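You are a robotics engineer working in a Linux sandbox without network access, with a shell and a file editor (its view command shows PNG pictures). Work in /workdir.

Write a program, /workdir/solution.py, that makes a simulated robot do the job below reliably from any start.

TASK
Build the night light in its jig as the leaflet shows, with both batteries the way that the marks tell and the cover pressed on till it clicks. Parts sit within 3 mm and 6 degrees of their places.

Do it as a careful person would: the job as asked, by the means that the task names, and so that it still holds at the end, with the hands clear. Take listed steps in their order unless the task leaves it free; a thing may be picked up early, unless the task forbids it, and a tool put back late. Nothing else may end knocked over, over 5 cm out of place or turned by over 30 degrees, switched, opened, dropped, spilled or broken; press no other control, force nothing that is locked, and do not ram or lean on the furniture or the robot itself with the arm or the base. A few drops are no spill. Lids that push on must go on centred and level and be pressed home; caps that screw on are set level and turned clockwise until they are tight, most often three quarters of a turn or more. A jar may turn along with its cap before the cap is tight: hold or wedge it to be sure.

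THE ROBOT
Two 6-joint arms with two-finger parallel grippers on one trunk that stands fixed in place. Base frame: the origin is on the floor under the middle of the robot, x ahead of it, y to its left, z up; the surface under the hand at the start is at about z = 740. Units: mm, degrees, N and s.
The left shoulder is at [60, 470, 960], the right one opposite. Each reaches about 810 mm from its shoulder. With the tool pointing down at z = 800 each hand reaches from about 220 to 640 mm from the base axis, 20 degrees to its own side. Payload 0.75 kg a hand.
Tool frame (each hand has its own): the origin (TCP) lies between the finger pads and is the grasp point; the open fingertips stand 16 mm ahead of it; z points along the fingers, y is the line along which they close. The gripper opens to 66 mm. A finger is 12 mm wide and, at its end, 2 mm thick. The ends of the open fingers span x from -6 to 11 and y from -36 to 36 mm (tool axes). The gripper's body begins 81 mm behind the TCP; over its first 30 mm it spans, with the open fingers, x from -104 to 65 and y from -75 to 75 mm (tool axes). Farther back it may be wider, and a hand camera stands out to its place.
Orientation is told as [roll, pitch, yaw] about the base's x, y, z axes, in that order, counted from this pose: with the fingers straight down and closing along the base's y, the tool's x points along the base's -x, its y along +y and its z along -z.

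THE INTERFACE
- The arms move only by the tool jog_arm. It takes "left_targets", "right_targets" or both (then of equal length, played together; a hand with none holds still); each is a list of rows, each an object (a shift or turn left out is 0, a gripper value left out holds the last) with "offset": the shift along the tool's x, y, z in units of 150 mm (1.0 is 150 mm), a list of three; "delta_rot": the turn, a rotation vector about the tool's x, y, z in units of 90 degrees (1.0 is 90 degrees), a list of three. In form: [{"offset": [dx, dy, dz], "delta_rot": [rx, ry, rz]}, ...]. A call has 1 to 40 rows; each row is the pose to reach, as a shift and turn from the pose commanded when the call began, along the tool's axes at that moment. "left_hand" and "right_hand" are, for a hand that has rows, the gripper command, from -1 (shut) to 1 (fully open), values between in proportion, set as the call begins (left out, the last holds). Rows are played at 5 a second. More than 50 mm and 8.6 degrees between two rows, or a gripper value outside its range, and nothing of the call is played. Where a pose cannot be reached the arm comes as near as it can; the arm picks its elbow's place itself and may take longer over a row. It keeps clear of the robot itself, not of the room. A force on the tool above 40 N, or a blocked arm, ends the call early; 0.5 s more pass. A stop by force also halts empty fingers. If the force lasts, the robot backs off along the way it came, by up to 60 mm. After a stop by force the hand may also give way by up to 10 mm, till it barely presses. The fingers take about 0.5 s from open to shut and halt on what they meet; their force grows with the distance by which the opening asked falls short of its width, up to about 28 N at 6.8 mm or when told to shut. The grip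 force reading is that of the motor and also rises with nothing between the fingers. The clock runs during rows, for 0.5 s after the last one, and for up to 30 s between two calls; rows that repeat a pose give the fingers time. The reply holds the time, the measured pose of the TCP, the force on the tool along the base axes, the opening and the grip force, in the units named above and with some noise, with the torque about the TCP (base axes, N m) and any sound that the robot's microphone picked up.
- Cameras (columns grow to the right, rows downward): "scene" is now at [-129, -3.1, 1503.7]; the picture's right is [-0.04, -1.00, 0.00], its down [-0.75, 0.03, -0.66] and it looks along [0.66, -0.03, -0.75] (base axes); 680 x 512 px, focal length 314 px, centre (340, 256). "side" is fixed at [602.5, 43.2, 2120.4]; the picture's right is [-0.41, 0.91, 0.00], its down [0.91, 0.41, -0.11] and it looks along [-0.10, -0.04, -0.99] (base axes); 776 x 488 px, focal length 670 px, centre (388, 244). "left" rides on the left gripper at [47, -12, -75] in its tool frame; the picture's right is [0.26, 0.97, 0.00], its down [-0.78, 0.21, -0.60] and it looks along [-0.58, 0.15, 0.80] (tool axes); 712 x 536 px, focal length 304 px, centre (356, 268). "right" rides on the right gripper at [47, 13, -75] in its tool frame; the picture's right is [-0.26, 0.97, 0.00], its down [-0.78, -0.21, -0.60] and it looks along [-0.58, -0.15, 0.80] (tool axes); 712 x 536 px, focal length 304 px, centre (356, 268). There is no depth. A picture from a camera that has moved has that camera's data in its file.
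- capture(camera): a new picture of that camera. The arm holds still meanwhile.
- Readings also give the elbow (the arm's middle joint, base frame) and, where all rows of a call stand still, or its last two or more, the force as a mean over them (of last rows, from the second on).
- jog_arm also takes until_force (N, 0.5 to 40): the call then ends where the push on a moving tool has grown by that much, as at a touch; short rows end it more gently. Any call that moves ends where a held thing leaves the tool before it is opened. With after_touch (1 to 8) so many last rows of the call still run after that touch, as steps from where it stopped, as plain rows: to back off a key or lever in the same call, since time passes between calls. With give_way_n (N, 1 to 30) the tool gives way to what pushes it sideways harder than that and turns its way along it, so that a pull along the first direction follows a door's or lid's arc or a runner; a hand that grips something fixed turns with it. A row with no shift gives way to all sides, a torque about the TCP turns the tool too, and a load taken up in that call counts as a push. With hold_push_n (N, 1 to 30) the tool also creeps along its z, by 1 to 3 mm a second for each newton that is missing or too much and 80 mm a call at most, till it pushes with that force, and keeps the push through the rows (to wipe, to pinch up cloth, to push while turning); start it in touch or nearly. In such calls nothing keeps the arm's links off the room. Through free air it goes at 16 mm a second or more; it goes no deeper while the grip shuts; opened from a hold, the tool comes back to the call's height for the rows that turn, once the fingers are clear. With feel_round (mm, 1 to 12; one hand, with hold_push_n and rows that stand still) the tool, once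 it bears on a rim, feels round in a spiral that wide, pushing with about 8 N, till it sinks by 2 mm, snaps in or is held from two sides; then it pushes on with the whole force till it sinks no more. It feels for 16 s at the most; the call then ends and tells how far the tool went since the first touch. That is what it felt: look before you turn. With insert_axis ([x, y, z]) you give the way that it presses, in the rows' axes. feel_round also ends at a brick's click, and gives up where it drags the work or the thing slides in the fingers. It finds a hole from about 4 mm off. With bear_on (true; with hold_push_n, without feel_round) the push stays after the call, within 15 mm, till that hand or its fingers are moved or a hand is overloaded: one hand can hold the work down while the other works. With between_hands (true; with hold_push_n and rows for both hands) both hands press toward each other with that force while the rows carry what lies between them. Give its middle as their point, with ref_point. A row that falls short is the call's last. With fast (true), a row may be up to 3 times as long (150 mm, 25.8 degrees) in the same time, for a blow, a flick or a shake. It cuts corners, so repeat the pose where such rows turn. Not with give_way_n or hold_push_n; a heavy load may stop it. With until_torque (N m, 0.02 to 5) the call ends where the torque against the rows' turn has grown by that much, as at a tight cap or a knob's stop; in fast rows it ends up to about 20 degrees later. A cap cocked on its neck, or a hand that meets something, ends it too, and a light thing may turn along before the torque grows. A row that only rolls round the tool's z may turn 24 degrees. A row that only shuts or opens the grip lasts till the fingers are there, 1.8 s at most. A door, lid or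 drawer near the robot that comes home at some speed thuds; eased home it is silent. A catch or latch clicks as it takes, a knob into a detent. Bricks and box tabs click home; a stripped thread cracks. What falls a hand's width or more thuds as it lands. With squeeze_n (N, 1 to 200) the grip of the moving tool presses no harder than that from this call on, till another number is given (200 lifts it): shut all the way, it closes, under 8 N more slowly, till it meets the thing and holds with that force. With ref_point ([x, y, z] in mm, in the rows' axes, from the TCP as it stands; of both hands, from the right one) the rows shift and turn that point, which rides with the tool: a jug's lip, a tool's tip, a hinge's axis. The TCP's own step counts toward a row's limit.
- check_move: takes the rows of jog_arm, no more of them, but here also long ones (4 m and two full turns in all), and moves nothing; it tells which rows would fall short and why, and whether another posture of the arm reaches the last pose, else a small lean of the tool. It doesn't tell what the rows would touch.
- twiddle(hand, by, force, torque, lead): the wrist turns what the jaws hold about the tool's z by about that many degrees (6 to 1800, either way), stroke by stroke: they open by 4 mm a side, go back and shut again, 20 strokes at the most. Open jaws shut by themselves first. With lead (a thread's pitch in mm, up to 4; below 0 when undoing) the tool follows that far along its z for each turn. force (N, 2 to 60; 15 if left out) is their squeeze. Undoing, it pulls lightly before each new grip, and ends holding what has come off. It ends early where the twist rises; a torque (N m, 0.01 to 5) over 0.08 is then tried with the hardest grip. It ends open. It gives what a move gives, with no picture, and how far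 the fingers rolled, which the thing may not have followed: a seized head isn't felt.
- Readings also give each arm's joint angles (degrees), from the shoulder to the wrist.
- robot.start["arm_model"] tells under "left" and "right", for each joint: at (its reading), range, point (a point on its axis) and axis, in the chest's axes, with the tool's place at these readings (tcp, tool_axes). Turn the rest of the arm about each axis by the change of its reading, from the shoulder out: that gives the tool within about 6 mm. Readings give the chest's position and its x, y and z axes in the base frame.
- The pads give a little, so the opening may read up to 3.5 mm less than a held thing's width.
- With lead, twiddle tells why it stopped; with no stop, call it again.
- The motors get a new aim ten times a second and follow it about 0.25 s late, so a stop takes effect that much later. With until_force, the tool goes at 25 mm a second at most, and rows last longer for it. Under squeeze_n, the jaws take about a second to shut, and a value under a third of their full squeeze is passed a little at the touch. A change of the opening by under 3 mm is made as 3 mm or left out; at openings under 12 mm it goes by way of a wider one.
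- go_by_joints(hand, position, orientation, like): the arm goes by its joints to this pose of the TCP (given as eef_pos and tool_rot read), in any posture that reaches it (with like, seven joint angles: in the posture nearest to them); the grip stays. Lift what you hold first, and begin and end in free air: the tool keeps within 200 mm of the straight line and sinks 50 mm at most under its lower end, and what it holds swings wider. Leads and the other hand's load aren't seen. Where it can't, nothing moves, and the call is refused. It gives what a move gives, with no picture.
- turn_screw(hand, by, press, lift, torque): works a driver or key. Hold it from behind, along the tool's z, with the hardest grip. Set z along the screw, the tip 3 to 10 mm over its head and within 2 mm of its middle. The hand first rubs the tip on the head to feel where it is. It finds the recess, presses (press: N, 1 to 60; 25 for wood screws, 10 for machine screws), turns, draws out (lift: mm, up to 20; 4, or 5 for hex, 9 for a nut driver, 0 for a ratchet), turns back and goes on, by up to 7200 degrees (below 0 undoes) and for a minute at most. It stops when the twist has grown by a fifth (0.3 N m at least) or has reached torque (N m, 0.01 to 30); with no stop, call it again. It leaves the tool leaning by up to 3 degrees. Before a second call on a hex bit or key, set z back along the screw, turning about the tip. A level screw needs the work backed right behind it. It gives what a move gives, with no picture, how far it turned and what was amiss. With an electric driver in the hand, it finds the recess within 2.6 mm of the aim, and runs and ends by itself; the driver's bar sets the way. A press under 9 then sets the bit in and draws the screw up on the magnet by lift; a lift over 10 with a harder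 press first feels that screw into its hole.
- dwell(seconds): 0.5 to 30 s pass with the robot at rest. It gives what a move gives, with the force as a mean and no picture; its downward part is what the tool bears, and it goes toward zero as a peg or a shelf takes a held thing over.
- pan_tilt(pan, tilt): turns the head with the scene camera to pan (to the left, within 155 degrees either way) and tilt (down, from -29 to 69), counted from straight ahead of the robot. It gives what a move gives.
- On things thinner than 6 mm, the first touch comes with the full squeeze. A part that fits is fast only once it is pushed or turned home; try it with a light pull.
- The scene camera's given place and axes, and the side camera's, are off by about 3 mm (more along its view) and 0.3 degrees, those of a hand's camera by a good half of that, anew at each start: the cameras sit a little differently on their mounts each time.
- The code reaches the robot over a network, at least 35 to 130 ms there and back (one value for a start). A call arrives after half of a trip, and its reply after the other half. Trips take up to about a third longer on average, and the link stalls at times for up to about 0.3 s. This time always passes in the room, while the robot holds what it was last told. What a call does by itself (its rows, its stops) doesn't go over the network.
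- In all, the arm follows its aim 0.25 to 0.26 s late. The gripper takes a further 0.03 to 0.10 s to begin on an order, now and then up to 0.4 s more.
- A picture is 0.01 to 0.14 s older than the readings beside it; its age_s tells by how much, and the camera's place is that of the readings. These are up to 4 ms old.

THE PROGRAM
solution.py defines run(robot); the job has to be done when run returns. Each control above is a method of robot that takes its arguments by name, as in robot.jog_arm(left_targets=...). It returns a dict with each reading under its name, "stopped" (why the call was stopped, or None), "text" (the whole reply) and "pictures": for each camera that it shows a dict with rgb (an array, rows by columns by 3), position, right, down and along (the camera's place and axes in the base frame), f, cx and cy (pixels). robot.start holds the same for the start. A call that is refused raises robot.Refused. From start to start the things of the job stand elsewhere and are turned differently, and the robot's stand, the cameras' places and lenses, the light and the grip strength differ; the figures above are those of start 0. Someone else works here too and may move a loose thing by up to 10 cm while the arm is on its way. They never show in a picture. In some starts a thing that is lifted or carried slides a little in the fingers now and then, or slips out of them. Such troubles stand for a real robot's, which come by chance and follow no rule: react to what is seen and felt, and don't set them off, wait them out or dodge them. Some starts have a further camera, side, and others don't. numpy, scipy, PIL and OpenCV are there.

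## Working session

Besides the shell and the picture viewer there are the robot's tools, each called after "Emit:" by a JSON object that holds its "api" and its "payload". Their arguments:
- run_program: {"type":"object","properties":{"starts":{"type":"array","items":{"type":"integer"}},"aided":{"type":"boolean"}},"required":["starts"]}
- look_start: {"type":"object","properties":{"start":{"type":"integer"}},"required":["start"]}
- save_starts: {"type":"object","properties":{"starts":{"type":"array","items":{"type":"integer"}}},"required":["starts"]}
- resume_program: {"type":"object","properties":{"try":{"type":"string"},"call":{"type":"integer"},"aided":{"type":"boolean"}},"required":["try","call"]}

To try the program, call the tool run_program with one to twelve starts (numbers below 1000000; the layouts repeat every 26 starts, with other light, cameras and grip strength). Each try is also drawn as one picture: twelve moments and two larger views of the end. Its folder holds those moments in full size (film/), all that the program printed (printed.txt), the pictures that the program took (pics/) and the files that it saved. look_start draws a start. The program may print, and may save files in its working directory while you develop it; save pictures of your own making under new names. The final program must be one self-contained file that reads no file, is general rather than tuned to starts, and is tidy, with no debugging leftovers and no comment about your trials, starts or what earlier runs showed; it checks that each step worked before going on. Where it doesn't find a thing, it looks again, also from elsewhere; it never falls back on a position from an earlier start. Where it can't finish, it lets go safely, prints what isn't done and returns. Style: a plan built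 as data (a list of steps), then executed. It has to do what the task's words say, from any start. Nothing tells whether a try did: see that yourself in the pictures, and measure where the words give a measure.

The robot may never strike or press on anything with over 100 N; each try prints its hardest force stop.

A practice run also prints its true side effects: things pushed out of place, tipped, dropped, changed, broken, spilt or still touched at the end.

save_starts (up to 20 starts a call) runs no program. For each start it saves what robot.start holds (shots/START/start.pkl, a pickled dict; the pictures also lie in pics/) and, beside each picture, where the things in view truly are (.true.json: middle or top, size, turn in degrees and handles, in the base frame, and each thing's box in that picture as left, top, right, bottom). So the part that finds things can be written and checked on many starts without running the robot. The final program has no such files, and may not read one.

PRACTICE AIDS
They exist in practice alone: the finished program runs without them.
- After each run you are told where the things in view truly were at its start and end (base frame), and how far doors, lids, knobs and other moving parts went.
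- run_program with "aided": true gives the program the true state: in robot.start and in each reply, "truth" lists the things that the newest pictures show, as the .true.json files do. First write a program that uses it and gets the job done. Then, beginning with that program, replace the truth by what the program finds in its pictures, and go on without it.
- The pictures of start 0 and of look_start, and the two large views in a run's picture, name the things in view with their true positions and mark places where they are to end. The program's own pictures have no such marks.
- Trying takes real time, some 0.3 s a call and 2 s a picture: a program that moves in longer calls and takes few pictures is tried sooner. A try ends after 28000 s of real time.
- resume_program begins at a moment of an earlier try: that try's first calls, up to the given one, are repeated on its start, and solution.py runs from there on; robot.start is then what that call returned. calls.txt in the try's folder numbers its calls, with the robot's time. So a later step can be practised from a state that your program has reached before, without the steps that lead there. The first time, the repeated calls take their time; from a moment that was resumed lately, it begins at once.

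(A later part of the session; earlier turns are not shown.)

```bash
cd /workdir; python3 -c "
import pickle,json,cv2,numpy as np
ims=[]
for i in range(26):
    s=pickle.load(open(f'shots/{i}/start.pkl','rb'))
    t=json.load(open(f'shots/{i}/pics/000_scene.true.json'))
    p=s['pictures']
    print(i,list(p), p['scene']['position'],p['scene']['f'],p['scene']['rgb'].shape,p['left']['f'],p['right']['f'],p['left']['rgb'].shape,s['head pan, tilt'],s['chest position'],s['left_eef_pos'],s['right_eef_pos'], s['arm_model']['left']['point'][1])
    for x in t['things']: print('    ',x['name'],x['centre'],x['size'],x['yaw'],x['foot_top_z'])
    ims.append(p['scene']['rgb'][:,:,::-1])
"
```

```text
0 ['scene', 'right', 'left', 'side'] [-129.    -3.1 1503.7] 313.5 (512, 680, 3) 304.0 304.0 (536, 712, 3) [-2.3, 48.8] [0.2, 0.1, 960.1] [291.2, 748.4, 1012.6] [355.0, -680.2, 1022.7] [60.0, 470.0, 0.0]
     light bar [550.0, 260.0, 759.0] [152.0, 36.0, 7.0] -90.0 [756.0, 763.0]
     meadow pane [485.0, -250.0, 776.0] [120.0, 3.0, 60.0] -90.0 [746.0, 806.0]
     mountain pane [550.0, -250.0, 795.0] [120.0, 3.0, 98.0] -90.0 [746.0, 844.0]
     sun pane [615.0, -250.0, 814.0] [120.0, 3.0, 136.0] -90.0 [746.0, 882.0]
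     battery [443.0, 81.0, 747.0] [50.0, 14.0, 14.0] 162.0 [740.0, 754.0]
     battery [453.0, 10.0, 747.0] [50.0, 14.0, 14.0] -8.0 [740.0, 754.0]
     wooden cover [620.0, 260.0, 769.0] [170.0, 56.0, 43.0] -89.0 [748.0, 790.0]
1 ['scene', 'right', 'left', 'side'] [-127.4   -7.3 1506.7] 344.0 (512, 680, 3) 304.0 304.0 (536, 712, 3) [-5.3, 46.6] [-0.0, -0.1, 960.2] [280.6, 69.7, 1076.7] [273.1, -762.7, 1019.9] [60.0, 470.0, 0.0]
     light bar [550.0, 160.0, 759.0] [152.0, 36.0, 7.0] -90.0 [756.0, 763.0]
     meadow pane [485.0, -350.0, 776.0] [120.0, 3.0, 60.0] -90.0 [746.0, 806.0]
     mountain pane [550.0, -350.0, 795.0] [120.0, 3.0, 98.0] -90.0 [746.0, 844.0]
     sun pane [615.0, -350.0, 814.0] [120.0, 3.0, 136.0] -90.0 [746.0, 882.0]
     battery [414.0, -134.0, 747.0] [50.0, 14.0, 14.0] -63.0 [740.0, 754.0]
     battery [402.0, -203.0, 747.0] [50.0, 14.0, 14.0] 13.0 [740.0, 754.0]
     wooden cover [643.0, -108.0, 761.0] [170.0, 56.0, 43.0] 98.0 [740.0, 782.0]
     night light chassis [540.0, -100.0, 764.0] [170.0, 56.0, 36.0] -90.0 [746.0, 782.0]
2 ['scene', 'right', 'left', 'side'] [-123.2    6.2 1514.2] 318.7 (512, 680, 3) 304.0 304.0 (536, 712, 3) [4.2, 41.4] [0.0, -0.0, 960.0] [364.6, 266.3, 996.1] [363.0, -671.1, 1070.6] [60.0, 470.0, 0.0]
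     light bar [550.0, 260.0, 759.0] [152.0, 36.0, 7.0] -90.0 [756.0, 763.0]
     meadow pane [485.0, -250.0, 776.0] [120.0, 3.0, 60.0] -90.0 [746.0, 806.0]
     mountain pane [550.0, -250.0, 795.0] [120.0, 3.0, 98.0] -90.0 [746.0, 844.0]
     sun pane [615.0, -250.0, 814.0] [120.0, 3.0, 136.0] -90.0 [746.0, 882.0]
     battery [532.0, 146.0, 747.0] [50.0, 14.0, 14.0] 170.0 [737.0, 757.0]
     battery [478.0, 407.0, 747.0] [50.0, 14.0, 14.0] -132.0 [740.0, 754.0]
     wooden cover [654.0, 302.0, 769.0] [170.0, 56.0, 43.0] -111.0 [748.0, 791.0]
     night light chassis [540.0, 0.0, 764.0] [170.0, 56.0, 36.0] -90.0 [746.0, 782.0]
3 ['scene', 'right', 'left', 'side'] [-132.3   -9.2 1499.7] 285.0 (512, 680, 3) 304.0 304.0 (536, 712, 3) [-7.1, 51.8] [0.0, 0.1, 960.0] [367.1, 199.2, 1024.7] [341.4, -84.6, 1005.5] [60.0, 470.0, 0.0]
     light bar [550.0, 160.0, 759.0] [152.0, 36.0, 7.0] -90.0 [756.0, 763.0]
     meadow pane [485.0, -350.0, 776.0] [120.0, 3.0, 60.0] -90.0 [746.0, 806.0]
     mountain pane [550.0, -350.0, 795.0] [120.0, 3.0, 98.0] -90.0 [746.0, 844.0]
     sun pane [615.0, -350.0, 814.0] [120.0, 3.0, 136.0] -90.0 [746.0, 882.0]
     battery [423.0, 218.0, 752.0] [50.0, 14.0, 14.0] -3.0 [738.0, 766.0]
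     battery [365.0, -81.0, 747.0] [50.0, 14.0, 14.0] 43.0 [740.0, 754.0]
     wooden cover [680.0, 274.0, 765.0] [170.0, 56.0, 43.0] -27.0 [740.0, 791.0]
     night light chassis [540.0, -100.0, 764.0] [170.0, 56.0, 36.0] -90.0 [746.0, 782.0]
4 ['scene', 'right', 'left', 'side'] [-140.2    9.4 1490.3] 291.0 (512, 680, 3) 304.0 304.0 (536, 712, 3) [8.0, 59.3] [0.1, -0.1, 960.2] [351.5, 227.5, 1042.4] [340.9, -86.8, 1004.9] [60.0, 470.0, 0.0]
     light bar [550.0, 260.0, 759.0] [152.0, 36.0, 7.0] -90.0 [756.0, 763.0]
     meadow pane [485.0, -250.0, 776.0] [120.0, 3.0, 60.0] -90.0 [746.0, 806.0]
     mountain pane [550.0, -250.0, 795.0] [120.0, 3.0, 98.0] -90.0 [746.0, 844.0]
     sun pane [615.0, -250.0, 814.0] [120.0, 3.0, 136.0] -90.0 [746.0, 882.0]
     battery [406.0, 96.0, 747.0] [50.0, 14.0, 14.0] 153.0 [740.0, 754.0]
     battery [681.0, 96.0, 747.0] [50.0, 14.0, 14.0] 64.0 [740.0, 754.0]
     wooden cover [620.0, 260.0, 769.0] [170.0, 56.0, 43.0] -90.0 [748.0, 790.0]
     night light chassis [540.0, 0.0, 764.0] [170.0, 56.0, 36.0] -90.0 [746.0, 782.0]
5 ['scene', 'right', 'left', 'side'] [-134.7  -11.5 1496.9] 350.6 (512, 680, 3) 304.0 304.0 (536, 712, 3) [-9.1, 54.0] [-0.0, 0.1, 960.0] [341.2, 90.8, 985.0] [328.8, -128.5, 1048.1] [60.0, 470.0, 0.0]
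     light bar [550.0, 160.0, 759.0] [152.0, 36.0, 7.0] -90.0 [756.0, 763.0]
     meadow pane [485.0, -350.0, 776.0] [120.0, 3.0, 60.0] -90.0 [746.0, 806.0]
     mountain pane [550.0, -350.0, 795.0] [120.0, 3.0, 98.0] -90.0 [746.0, 844.0]
     sun pane [615.0, -350.0, 814.0] [120.0, 3.0, 136.0] -90.0 [746.0, 882.0]
     battery [406.0, -64.0, 747.0] [50.0, 14.0, 14.0] 127.0 [740.0, 754.0]
     battery [362.0, 58.0, 747.0] [50.0, 14.0, 14.0] -51.0 [740.0, 754.0]
     wooden cover [711.0, 208.0, 766.0] [170.0, 56.0, 43.0] 144.0 [740.0, 793.0]
     night light chassis [540.0, -100.0, 764.0] [170.0, 56.0, 36.0] -90.0 [746.0, 782.0]
6 ['scene', 'right', 'left', 'side'] [-1.3450e+02 -1.1000e+00  1.4961e+03] 314.2 (512, 680, 3) 304.0 304.0 (536, 712, 3) [-0.9, 54.6] [-0.1, -0.0, 960.0] [398.1, 266.6, 1047.5] [353.5, -682.4, 1023.1] [60.0, 470.0, 0.0]
     light bar [600.0, 260.0, 759.0] [152.0, 36.0, 7.0] -90.0 [756.0, 763.0]
     meadow pane [535.0, -250.0, 776.0] [120.0, 3.0, 60.0] -90.0 [746.0, 806.0]
     mountain pane [600.0, -250.0, 795.0] [120.0, 3.0, 98.0] -90.0 [746.0, 844.0]
     sun pane [665.0, -250.0, 814.0] [120.0, 3.0, 136.0] -90.0 [746.0, 882.0]
     battery [453.0, 90.0, 747.0] [50.0, 14.0, 14.0] 44.0 [740.0, 754.0]
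     battery [473.0, -106.0, 747.0] [50.0, 14.0, 14.0] 133.0 [740.0, 754.0]
     wooden cover [670.0, 260.0, 769.0] [170.0, 56.0, 43.0] -90.0 [748.0, 790.0]
     night light chassis [590.0, 0.0, 764.0] [170.0, 56.0, 36.0] -90.0 [746.0, 782.0]
7 ['scene', 'right', 'left', 'side'] [-1.3890e+02  5.0000e-01  1.4911e+03] 327.1 (512, 680, 3) 304.0 304.0 (536, 712, 3) [0.4, 58.7] [-0.1, -0.0, 960.0] [343.4, 83.5, 1032.3] [429.3, -258.7, 1014.6] [60.0, 470.0, 0.0]
     light bar [550.0, 160.0, 759.0] [152.0, 36.0, 7.0] -90.0 [756.0, 763.0]
     meadow pane [485.0, -350.0, 776.0] [120.0, 3.0, 60.0] -90.0 [746.0, 806.0]
     mountain pane [550.0, -350.0, 795.0] [120.0, 3.0, 98.0] -90.0 [746.0, 844.0]
     sun pane [615.0, -350.0, 814.0] [120.0, 3.0, 136.0] -90.0 [746.0, 882.0]
     battery [372.0, -186.0, 747.0] [50.0, 14.0, 14.0] -10.0 [740.0, 754.0]
     battery [477.0, -41.0, 747.0] [50.0, 14.0, 14.0] 113.0 [737.0, 757.0]
     wooden cover [386.0, 92.0, 766.0] [170.0, 56.0, 43.0] -25.0 [740.0, 792.0]
     night light chassis [540.0, -100.0, 764.0] [170.0, 56.0, 36.0] -90.0 [746.0, 782.0]
8 ['scene', 'right', 'left', 'side'] [-139.4   13.4 1492. ] 272.5 (512, 680, 3) 304.0 304.0 (536, 712, 3) [11.3, 57.9] [0.0, 0.1, 960.0] [316.4, 158.5, 1037.5] [393.4, -135.7, 953.5] [60.0, 470.0, 0.0]
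     light bar [600.0, 210.0, 759.0] [152.0, 36.0, 7.0] -90.0 [756.0, 763.0]
     meadow pane [535.0, -300.0, 776.0] [120.0, 3.0, 60.0] -90.0 [746.0, 806.0]
     mountain pane [600.0, -300.0, 795.0] [120.0, 3.0, 98.0] -90.0 [746.0, 844.0]
     sun pane [665.0, -300.0, 814.0] [120.0, 3.0, 136.0] -90.0 [746.0, 882.0]
     battery [412.0, 53.0, 747.0] [50.0, 14.0, 14.0] 42.0 [740.0, 754.0]
     battery [437.0, -106.0, 747.0] [50.0, 14.0, 14.0] 114.0 [740.0, 754.0]
     wooden cover [470.0, 224.0, 767.0] [170.0, 56.0, 43.0] -81.0 [740.0, 794.0]
     night light chassis [590.0, -50.0, 764.0] [170.0, 56.0, 36.0] -90.0 [746.0, 782.0]
9 ['scene', 'right', 'left', 'side'] [-1.2290e+02 -8.0000e-01  1.5143e+03] 318.8 (512, 680, 3) 304.0 304.0 (536, 712, 3) [-0.6, 41.3] [-0.1, -0.0, 960.1] [402.2, 299.8, 1003.5] [284.4, -46.5, 1050.7] [60.0, 470.0, 0.0]
     light bar [550.0, 260.0, 759.0] [152.0, 36.0, 7.0] -90.0 [756.0, 763.0]
     meadow pane [485.0, -250.0, 776.0] [120.0, 3.0, 60.0] -90.0 [746.0, 806.0]
     mountain pane [550.0, -250.0, 795.0] [120.0, 3.0, 98.0] -90.0 [746.0, 844.0]
     sun pane [615.0, -250.0, 814.0] [120.0, 3.0, 136.0] -90.0 [746.0, 882.0]
     battery [422.0, 299.0, 752.0] [50.0, 14.0, 14.0] -12.0 [738.0, 766.0]
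     battery [449.0, -38.0, 747.0] [50.0, 14.0, 14.0] 36.0 [740.0, 754.0]
     wooden cover [666.0, 341.0, 766.0] [170.0, 56.0, 43.0] 100.0 [740.0, 793.0]
     night light chassis [540.0, 0.0, 764.0] [170.0, 56.0, 36.0] -90.0 [746.0, 782.0]
10 ['scene', 'right', 'left', 'side'] [-135.    11.5 1496.5] 278.4 (512, 680, 3) 304.0 304.0 (536, 712, 3) [9.1, 54.3] [0.2, -0.1, 959.9] [419.5, 280.0, 995.8] [278.1, -75.2, 1070.0] [60.0, 470.0, 0.0]
     light bar [550.0, 260.0, 759.0] [152.0, 36.0, 7.0] -90.0 [756.0, 763.0]
     meadow pane [485.0, -250.0, 776.0] [120.0, 3.0, 60.0] -90.0 [746.0, 806.0]
     mountain pane [550.0, -250.0, 795.0] [120.0, 3.0, 98.0] -90.0 [746.0, 844.0]
     sun pane [615.0, -250.0, 814.0] [120.0, 3.0, 136.0] -90.0 [746.0, 882.0]
     battery [442.0, 35.0, 747.0] [50.0, 14.0, 14.0] 23.0 [740.0, 754.0]
     battery [420.0, 221.0, 752.0] [50.0, 14.0, 14.0] -5.0 [738.0, 765.0]
     wooden cover [618.0, 288.0, 769.0] [170.0, 56.0, 43.0] 96.0 [748.0, 790.0]
     night light chassis [540.0, 0.0, 764.0] [170.0, 56.0, 36.0] -90.0 [746.0, 782.0]
11 ['scene', 'right', 'left', 'side'] [-134.9   -2.9 1495.7] 338.9 (512, 680, 3) 304.0 304.0 (536, 712, 3) [-2.3, 54.9] [0.1, -0.0, 960.0] [361.9, 209.0, 1013.6] [345.5, -65.3, 974.8] [60.0, 470.0, 0.0]
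     light bar [550.0, 260.0, 759.0] [152.0, 36.0, 7.0] -90.0 [756.0, 763.0]
     meadow pane [485.0, -250.0, 776.0] [120.0, 3.0, 60.0] -90.0 [746.0, 806.0]
     mountain pane [550.0, -250.0, 795.0] [120.0, 3.0, 98.0] -90.0 [746.0, 844.0]
     sun pane [615.0, -250.0, 814.0] [120.0, 3.0, 136.0] -90.0 [746.0, 882.0]
     battery [385.0, 226.0, 747.0] [50.0, 14.0, 14.0] 133.0 [738.0, 756.0]
     battery [487.0, -14.0, 747.0] [50.0, 14.0, 14.0] 94.0 [739.0, 755.0]
     wooden cover [404.0, 104.0, 766.0] [170.0, 56.0, 43.0] 43.0 [740.0, 792.0]
     night light chassis [540.0, 0.0, 764.0] [170.0, 56.0, 36.0] -90.0 [746.0, 782.0]
     leaflet [771.0, -87.0, 873.0] [420.0, 193.0, 265.0] -94.0 [740.0, 1005.0]
12 ['scene', 'right', 'left', 'side'] [-137.4  -20.1 1496. ] 257.4 (512, 680, 3) 304.0 304.0 (536, 712, 3) [-16.1, 54.7] [0.0, 0.0, 960.1] [366.3, 200.4, 999.0] [324.5, -139.6, 1019.6] [60.0, 470.0, 0.0]
     light bar [550.0, 160.0, 759.0] [152.0, 36.0, 7.0] -90.0 [756.0, 763.0]
     meadow pane [485.0, -350.0, 776.0] [120.0, 3.0, 60.0] -90.0 [746.0, 806.0]
     mountain pane [550.0, -350.0, 795.0] [120.0, 3.0, 98.0] -90.0 [746.0, 844.0]
     sun pane [615.0, -350.0, 814.0] [120.0, 3.0, 136.0] -90.0 [746.0, 882.0]
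     battery [572.0, 321.0, 747.0] [50.0, 14.0, 14.0] -75.0 [740.0, 754.0]
     battery [477.0, -157.0, 747.0] [50.0, 14.0, 14.0] 61.0 [740.0, 754.0]
     wooden cover [649.0, 140.0, 769.0] [170.0, 56.0, 43.0] -109.0 [748.0, 790.0]
     night light chassis [540.0, -100.0, 764.0] [170.0, 56.0, 36.0] -90.0 [746.0, 782.0]
13 ['scene', 'right', 'left', 'side'] [-128.5   -5.5 1504.6] 302.6 (512, 680, 3) 304.0 304.0 (536, 712, 3) [-4.0, 48.1] [-0.0, 0.0, 960.0] [418.3, 283.8, 1033.3] [373.4, -652.6, 1042.0] [60.0, 470.0, 0.0]
     light bar [550.0, 310.0, 759.0] [152.0, 36.0, 7.0] -90.0 [756.0, 763.0]
     meadow pane [485.0, -200.0, 776.0] [120.0, 3.0, 60.0] -90.0 [746.0, 806.0]
     mountain pane [550.0, -200.0, 795.0] [120.0, 3.0, 98.0] -90.0 [746.0, 844.0]
     sun pane [615.0, -200.0, 814.0] [120.0, 3.0, 136.0] -90.0 [746.0, 882.0]
     battery [367.0, 121.0, 747.0] [50.0, 14.0, 14.0] -23.0 [740.0, 754.0]
     battery [503.0, 353.0, 755.0] [50.0, 14.0, 14.0] 98.0 [748.0, 762.0]
     wooden cover [620.0, 310.0, 769.0] [170.0, 56.0, 43.0] -90.0 [748.0, 790.0]
     night light chassis [540.0, 50.0, 764.0] [170.0, 56.0, 36.0] -90.0 [746.0, 782.0]
14 ['scene', 'right', 'left', 'side'] [-135.3    5.5 1495.4] 305.8 (512, 680, 3) 304.0 304.0 (536, 712, 3) [4.3, 55.1] [0.0, 0.0, 960.0] [309.5, 171.8, 1076.9] [327.1, -716.7, 1076.1] [60.0, 470.0, 0.0]
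     light bar [600.0, 210.0, 759.0] [152.0, 36.0, 7.0] -90.0 [756.0, 763.0]
     meadow pane [535.0, -300.0, 776.0] [120.0, 3.0, 60.0] -90.0 [746.0, 806.0]
     mountain pane [600.0, -300.0, 795.0] [120.0, 3.0, 98.0] -90.0 [746.0, 844.0]
     sun pane [665.0, -300.0, 814.0] [120.0, 3.0, 136.0] -90.0 [746.0, 882.0]
     battery [446.0, -53.0, 747.0] [50.0, 14.0, 14.0] 100.0 [740.0, 754.0]
     battery [662.0, 211.0, 755.0] [50.0, 14.0, 14.0] -12.0 [748.0, 762.0]
     wooden cover [454.0, 207.0, 766.0] [170.0, 56.0, 43.0] 73.0 [740.0, 793.0]
15 ['scene', 'right', 'left', 'side'] [-141.2   10.5 1489.4] 267.9 (512, 680, 3) 304.0 304.0 (536, 712, 3) [9.1, 60.1] [0.0, 0.0, 960.0] [277.2, 82.6, 1071.9] [315.7, -728.0, 1052.8] [60.0, 470.0, 0.0]
     light bar [600.0, 210.0, 759.0] [152.0, 36.0, 7.0] -90.0 [756.0, 763.0]
     meadow pane [535.0, -300.0, 776.0] [120.0, 3.0, 60.0] -90.0 [746.0, 806.0]
     mountain pane [600.0, -300.0, 795.0] [120.0, 3.0, 98.0] -90.0 [746.0, 844.0]
     sun pane [665.0, -300.0, 814.0] [120.0, 3.0, 136.0] -90.0 [746.0, 882.0]
     battery [471.0, 79.0, 747.0] [50.0, 14.0, 14.0] -175.0 [740.0, 754.0]
     battery [491.0, 163.0, 755.0] [50.0, 14.0, 14.0] -173.0 [748.0, 762.0]
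     wooden cover [403.0, -52.0, 761.0] [170.0, 56.0, 43.0] 128.0 [740.0, 782.0]
16 ['scene', 'right', 'left', 'side'] [-140.5    9.2 1490. ] 326.6 (512, 680, 3) 304.0 304.0 (536, 712, 3) [7.8, 59.6] [-0.3, 0.1, 959.9] [433.7, 337.6, 983.4] [363.1, -669.4, 1047.9] [60.0, 470.0, 0.0]
     light bar [550.0, 310.0, 759.0] [152.0, 36.0, 7.0] -90.0 [756.0, 763.0]
     meadow pane [485.0, -200.0, 776.0] [120.0, 3.0, 60.0] -90.0 [746.0, 806.0]
     mountain pane [550.0, -200.0, 795.0] [120.0, 3.0, 98.0] -90.0 [746.0, 844.0]
     sun pane [615.0, -200.0, 814.0] [120.0, 3.0, 136.0] -90.0 [746.0, 882.0]
     battery [620.0, 245.0, 755.0] [50.0, 14.0, 14.0] -6.0 [748.0, 762.0]
     battery [736.0, 304.0, 747.0] [50.0, 14.0, 14.0] 103.0 [740.0, 754.0]
     wooden cover [335.0, 29.0, 761.0] [170.0, 56.0, 43.0] -67.0 [740.0, 782.0]
     night light chassis [540.0, 50.0, 764.0] [170.0, 56.0, 36.0] -90.0 [746.0, 782.0]
17 ['scene', 'right', 'left', 'side'] [-138.2   -3.1 1491.8] 293.9 (512, 680, 3) 304.0 304.0 (536, 712, 3) [-2.6, 58.1] [0.0, -0.1, 960.2] [324.2, 142.4, 1029.1] [320.5, -720.2, 982.0] [60.0, 470.0, 0.0]
     light bar [550.0, 160.0, 759.0] [152.0, 36.0, 7.0] -90.0 [756.0, 763.0]
     meadow pane [485.0, -350.0, 776.0] [120.0, 3.0, 60.0] -90.0 [746.0, 806.0]
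     mountain pane [550.0, -350.0, 795.0] [120.0, 3.0, 98.0] -90.0 [746.0, 844.0]
     sun pane [615.0, -350.0, 814.0] [120.0, 3.0, 136.0] -90.0 [746.0, 882.0]
     battery [418.0, -95.0, 747.0] [50.0, 14.0, 14.0] 117.0 [740.0, 754.0]
     battery [613.0, -197.0, 747.0] [50.0, 14.0, 14.0] 142.0 [737.0, 757.0]
     wooden cover [553.0, 342.0, 761.0] [170.0, 56.0, 43.0] 2.0 [740.0, 782.0]
     night light chassis [540.0, -100.0, 764.0] [170.0, 56.0, 36.0] -90.0 [746.0, 782.0]
18 ['scene', 'right', 'left', 'side'] [-125.3   -7.5 1510.4] 323.8 (512, 680, 3) 304.0 304.0 (536, 712, 3) [-5.2, 44.0] [0.1, 0.1, 960.2] [369.5, 195.7, 1014.2] [327.0, -133.2, 1047.5] [60.0, 470.0, 0.0]
     light bar [550.0, 260.0, 759.0] [152.0, 36.0, 7.0] -90.0 [756.0, 763.0]
     meadow pane [485.0, -250.0, 776.0] [120.0, 3.0, 60.0] -90.0 [746.0, 806.0]
     mountain pane [550.0, -250.0, 795.0] [120.0, 3.0, 98.0] -90.0 [746.0, 844.0]
     sun pane [615.0, -250.0, 814.0] [120.0, 3.0, 136.0] -90.0 [746.0, 882.0]
     battery [372.0, -8.0, 747.0] [50.0, 14.0, 14.0] 156.0 [740.0, 754.0]
     battery [471.0, 149.0, 752.0] [50.0, 14.0, 14.0] -75.0 [737.0, 768.0]
     wooden cover [705.0, 251.0, 767.0] [170.0, 56.0, 43.0] -15.0 [740.0, 794.0]
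     night light chassis [540.0, 0.0, 764.0] [170.0, 56.0, 36.0] -90.0 [746.0, 782.0]
19 ['scene', 'right', 'left', 'side'] [-125.8   -5.6 1509. ] 270.4 (512, 680, 3) 304.0 304.0 (536, 712, 3) [-4.0, 45.0] [-0.0, -0.1, 959.9] [327.7, 714.8, 1046.3] [324.5, -720.0, 1071.0] [60.0, 470.0, 0.0]
     light bar [550.0, 160.0, 759.0] [152.0, 36.0, 7.0] -90.0 [756.0, 763.0]
     meadow pane [485.0, -350.0, 776.0] [120.0, 3.0, 60.0] -90.0 [746.0, 806.0]
     mountain pane [550.0, -350.0, 795.0] [120.0, 3.0, 98.0] -90.0 [746.0, 844.0]
     sun pane [615.0, -350.0, 814.0] [120.0, 3.0, 136.0] -90.0 [746.0, 882.0]
     battery [333.0, 159.0, 747.0] [50.0, 14.0, 14.0] -72.0 [740.0, 754.0]
     battery [618.0, 276.0, 752.0] [50.0, 14.0, 14.0] 80.0 [738.0, 765.0]
     wooden cover [664.0, 111.0, 769.0] [170.0, 56.0, 43.0] 116.0 [748.0, 791.0]
20 ['scene', 'right', 'left', 'side'] [-133.8   -1.6 1496.9] 346.6 (512, 680, 3) 304.0 304.0 (536, 712, 3) [-1.3, 54.0] [0.0, -0.0, 960.1] [349.0, 51.3, 1001.5] [349.2, -229.3, 1077.4] [60.0, 470.0, 0.0]
     light bar [550.0, 160.0, 759.0] [152.0, 36.0, 7.0] -90.0 [756.0, 763.0]
     meadow pane [485.0, -350.0, 776.0] [120.0, 3.0, 60.0] -90.0 [746.0, 806.0]
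     mountain pane [550.0, -350.0, 795.0] [120.0, 3.0, 98.0] -90.0 [746.0, 844.0]
     sun pane [615.0, -350.0, 814.0] [120.0, 3.0, 136.0] -90.0 [746.0, 882.0]
     battery [440.0, -101.0, 747.0] [50.0, 14.0, 14.0] 180.0 [740.0, 754.0]
     battery [360.0, 52.0, 747.0] [50.0, 14.0, 14.0] -131.0 [740.0, 754.0]
     wooden cover [643.0, -114.0, 761.0] [170.0, 56.0, 43.0] -95.0 [740.0, 782.0]
     night light chassis [540.0, -100.0, 764.0] [170.0, 56.0, 36.0] -90.0 [746.0, 782.0]
21 ['scene', 'right', 'left', 'side'] [-124.2    9.8 1512.9] 345.0 (512, 680, 3) 304.0 304.0 (536, 712, 3) [6.8, 42.3] [-0.0, 0.1, 959.9] [345.5, 235.4, 1080.4] [274.1, -91.5, 1066.3] [60.0, 470.0, 0.0]
     light bar [550.0, 260.0, 759.0] [152.0, 36.0, 7.0] -90.0 [756.0, 763.0]
     meadow pane [485.0, -250.0, 776.0] [120.0, 3.0, 60.0] -90.0 [746.0, 806.0]
     mountain pane [550.0, -250.0, 795.0] [120.0, 3.0, 98.0] -90.0 [746.0, 844.0]
     sun pane [615.0, -250.0, 814.0] [120.0, 3.0, 136.0] -90.0 [746.0, 882.0]
     battery [457.0, 199.0, 755.0] [50.0, 14.0, 14.0] -101.0 [747.0, 763.0]
     battery [362.0, -11.0, 747.0] [50.0, 14.0, 14.0] 41.0 [740.0, 754.0]
     wooden cover [677.0, 296.0, 768.0] [170.0, 56.0, 43.0] 28.0 [740.0, 797.0]
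     night light chassis [540.0, 0.0, 764.0] [170.0, 56.0, 36.0] -90.0 [746.0, 782.0]
22 ['scene', 'right', 'left', 'side'] [-132.3    3.2 1499. ] 284.4 (512, 680, 3) 304.0 304.0 (536, 712, 3) [2.5, 52.3] [0.0, -0.1, 960.0] [409.2, 233.5, 1013.0] [351.8, -683.2, 991.8] [60.0, 470.0, 0.0]
     light bar [550.0, 260.0, 759.0] [152.0, 36.0, 7.0] -90.0 [756.0, 763.0]
     meadow pane [485.0, -250.0, 776.0] [120.0, 3.0, 60.0] -90.0 [746.0, 806.0]
     mountain pane [550.0, -250.0, 795.0] [120.0, 3.0, 98.0] -90.0 [746.0, 844.0]
     sun pane [615.0, -250.0, 814.0] [120.0, 3.0, 136.0] -90.0 [746.0, 882.0]
     battery [451.0, 199.0, 755.0] [50.0, 14.0, 14.0] 40.0 [748.0, 762.0]
     battery [432.0, 32.0, 747.0] [50.0, 14.0, 14.0] 121.0 [740.0, 754.0]
     wooden cover [348.0, 84.0, 761.0] [170.0, 56.0, 43.0] -88.0 [740.0, 782.0]
     night light chassis [540.0, 0.0, 764.0] [170.0, 56.0, 36.0] -90.0 [746.0, 782.0]
23 ['scene', 'right', 'left', 'side'] [-133.7    8.1 1497.6] 335.9 (512, 680, 3) 304.0 304.0 (536, 712, 3) [6.3, 53.4] [-0.0, -0.1, 959.9] [312.2, 167.6, 1043.6] [349.9, -686.9, 1023.2] [60.0, 470.0, 0.0]
     light bar [550.0, 260.0, 759.0] [152.0, 36.0, 7.0] -90.0 [756.0, 763.0]
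     meadow pane [485.0, -250.0, 776.0] [120.0, 3.0, 60.0] -90.0 [746.0, 806.0]
     mountain pane [550.0, -250.0, 795.0] [120.0, 3.0, 98.0] -90.0 [746.0, 844.0]
     sun pane [615.0, -250.0, 814.0] [120.0, 3.0, 136.0] -90.0 [746.0, 882.0]
     battery [692.0, 266.0, 747.0] [50.0, 14.0, 14.0] 154.0 [737.0, 757.0]
     battery [608.0, 252.0, 755.0] [50.0, 14.0, 14.0] 88.0 [748.0, 762.0]
     wooden cover [326.0, 59.0, 761.0] [170.0, 56.0, 43.0] 171.0 [740.0, 782.0]
     night light chassis [540.0, 0.0, 764.0] [170.0, 56.0, 36.0] -90.0 [746.0, 782.0]
24 ['scene', 'right', 'left', 'side'] [-128.7  -15.8 1506.5] 273.5 (512, 680, 3) 304.0 304.0 (536, 712, 3) [-11.4, 46.8] [0.2, 0.0, 960.2] [406.4, 260.6, 1010.4] [346.2, -60.8, 1003.8] [60.0, 470.0, 0.0]
     light bar [550.0, 260.0, 759.0] [152.0, 36.0, 7.0] -90.0 [756.0, 763.0]
     meadow pane [485.0, -250.0, 776.0] [120.0, 3.0, 60.0] -90.0 [746.0, 806.0]
     mountain pane [550.0, -250.0, 795.0] [120.0, 3.0, 98.0] -90.0 [746.0, 844.0]
     sun pane [615.0, -250.0, 814.0] [120.0, 3.0, 136.0] -90.0 [746.0, 882.0]
     battery [428.0, 55.0, 747.0] [50.0, 14.0, 14.0] -21.0 [740.0, 754.0]
     battery [656.0, 128.0, 747.0] [50.0, 14.0, 14.0] -98.0 [740.0, 754.0]
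     wooden cover [632.0, 301.0, 769.0] [170.0, 56.0, 43.0] -89.0 [748.0, 790.0]
     night light chassis [540.0, 0.0, 764.0] [170.0, 56.0, 36.0] -90.0 [746.0, 782.0]
25 ['scene', 'right', 'left', 'side'] [-124.2   -5.3 1512.2] 293.1 (512, 680, 3) 304.0 304.0 (536, 712, 3) [-3.7, 42.8] [0.0, 0.2, 959.9] [370.2, 194.6, 1009.8] [342.6, -83.8, 1003.2] [60.0, 470.0, 0.0]
     light bar [550.0, 160.0, 759.0] [152.0, 36.0, 7.0] -90.0 [756.0, 763.0]
     meadow pane [485.0, -350.0, 776.0] [120.0, 3.0, 60.0] -90.0 [746.0, 806.0]
     mountain pane [550.0, -350.0, 795.0] [120.0, 3.0, 98.0] -90.0 [746.0, 844.0]
     sun pane [615.0, -350.0, 814.0] [120.0, 3.0, 136.0] -90.0 [746.0, 882.0]
     battery [426.0, 258.0, 753.0] [50.0, 14.0, 14.0] -5.0 [740.0, 766.0]
     battery [394.0, -29.0, 747.0] [50.0, 14.0, 14.0] 85.0 [740.0, 754.0]
     wooden cover [690.0, 246.0, 765.0] [170.0, 56.0, 43.0] 125.0 [740.0, 791.0]
     night light chassis [540.0, -100.0, 764.0] [170.0, 56.0, 36.0] -90.0 [746.0, 782.0]
```

```bash
cd /workdir; mkdir -p v; cat > view_starts.py <<'E'
import pickle,json,cv2,numpy as np
def proj(p,X):
    d=np.asarray(X,float)-p['position']
    return np.stack([p['cx']+p['f']*(d@p['right'])/(d@p['along']),p['cy']+p['f']*(d@p['down'])/(d@p['along'])],-1)
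def ortho(p,z,x0,x1,y0,y1,s):
    xs=np.arange(x1,x0,-1/s); ys=np.arange(y1,y0,-1/s)
    X,Y=np.meshgrid(xs,ys,indexing='ij')
    uv=proj(p,np.stack([X,Y,np.full_like(X,z)],-1)).astype(np.float32)
    return cv2.remap(p['rgb'][:,:,::-1],uv[...,0],uv[...,1],cv2.INTER_CUBIC)
if __name__=='__main__':
  for k in range(0,26,6):
    ims=[]
    for i in range(k,min(k+6,26)):
        s=pickle.load(open(f'shots/{i}/start.pkl','rb'))
        im=ortho(s['pictures']['side'],750,260,900,-480,480,0.9)
        cv2.putText(im,str(i),(10,30),0,1,(0,0,255),2)
        ims.append(im)
    while len(ims)<6: ims.append(ims[0]*0)
    cv2.imwrite(f'v/side{k}.png',np.vstack([np.hstack(ims[j:j+2]) for j in (0,2,4)]))
E
python3 view_starts.py
python3 -c "
import cv2,pickle
s=pickle.load(open('shots/0/start.pkl','rb'))
im=s['pictures']['scene']['rgb'][100:300,200:450,::-1]
cv2.imwrite('v/a.png',cv2.resize(im,None,fx=5,fy=5,interpolation=cv2.INTER_CUBIC))
im=s['pictures']['side']['rgb'][160:488,140:580,::-1]
cv2.imwrite('v/b.png',cv2.resize(im[::-1,::-1],None,fx=3.5,fy=3.5,interpolation=cv2.INTER_CUBIC))
"
```

```text
(no output)
```

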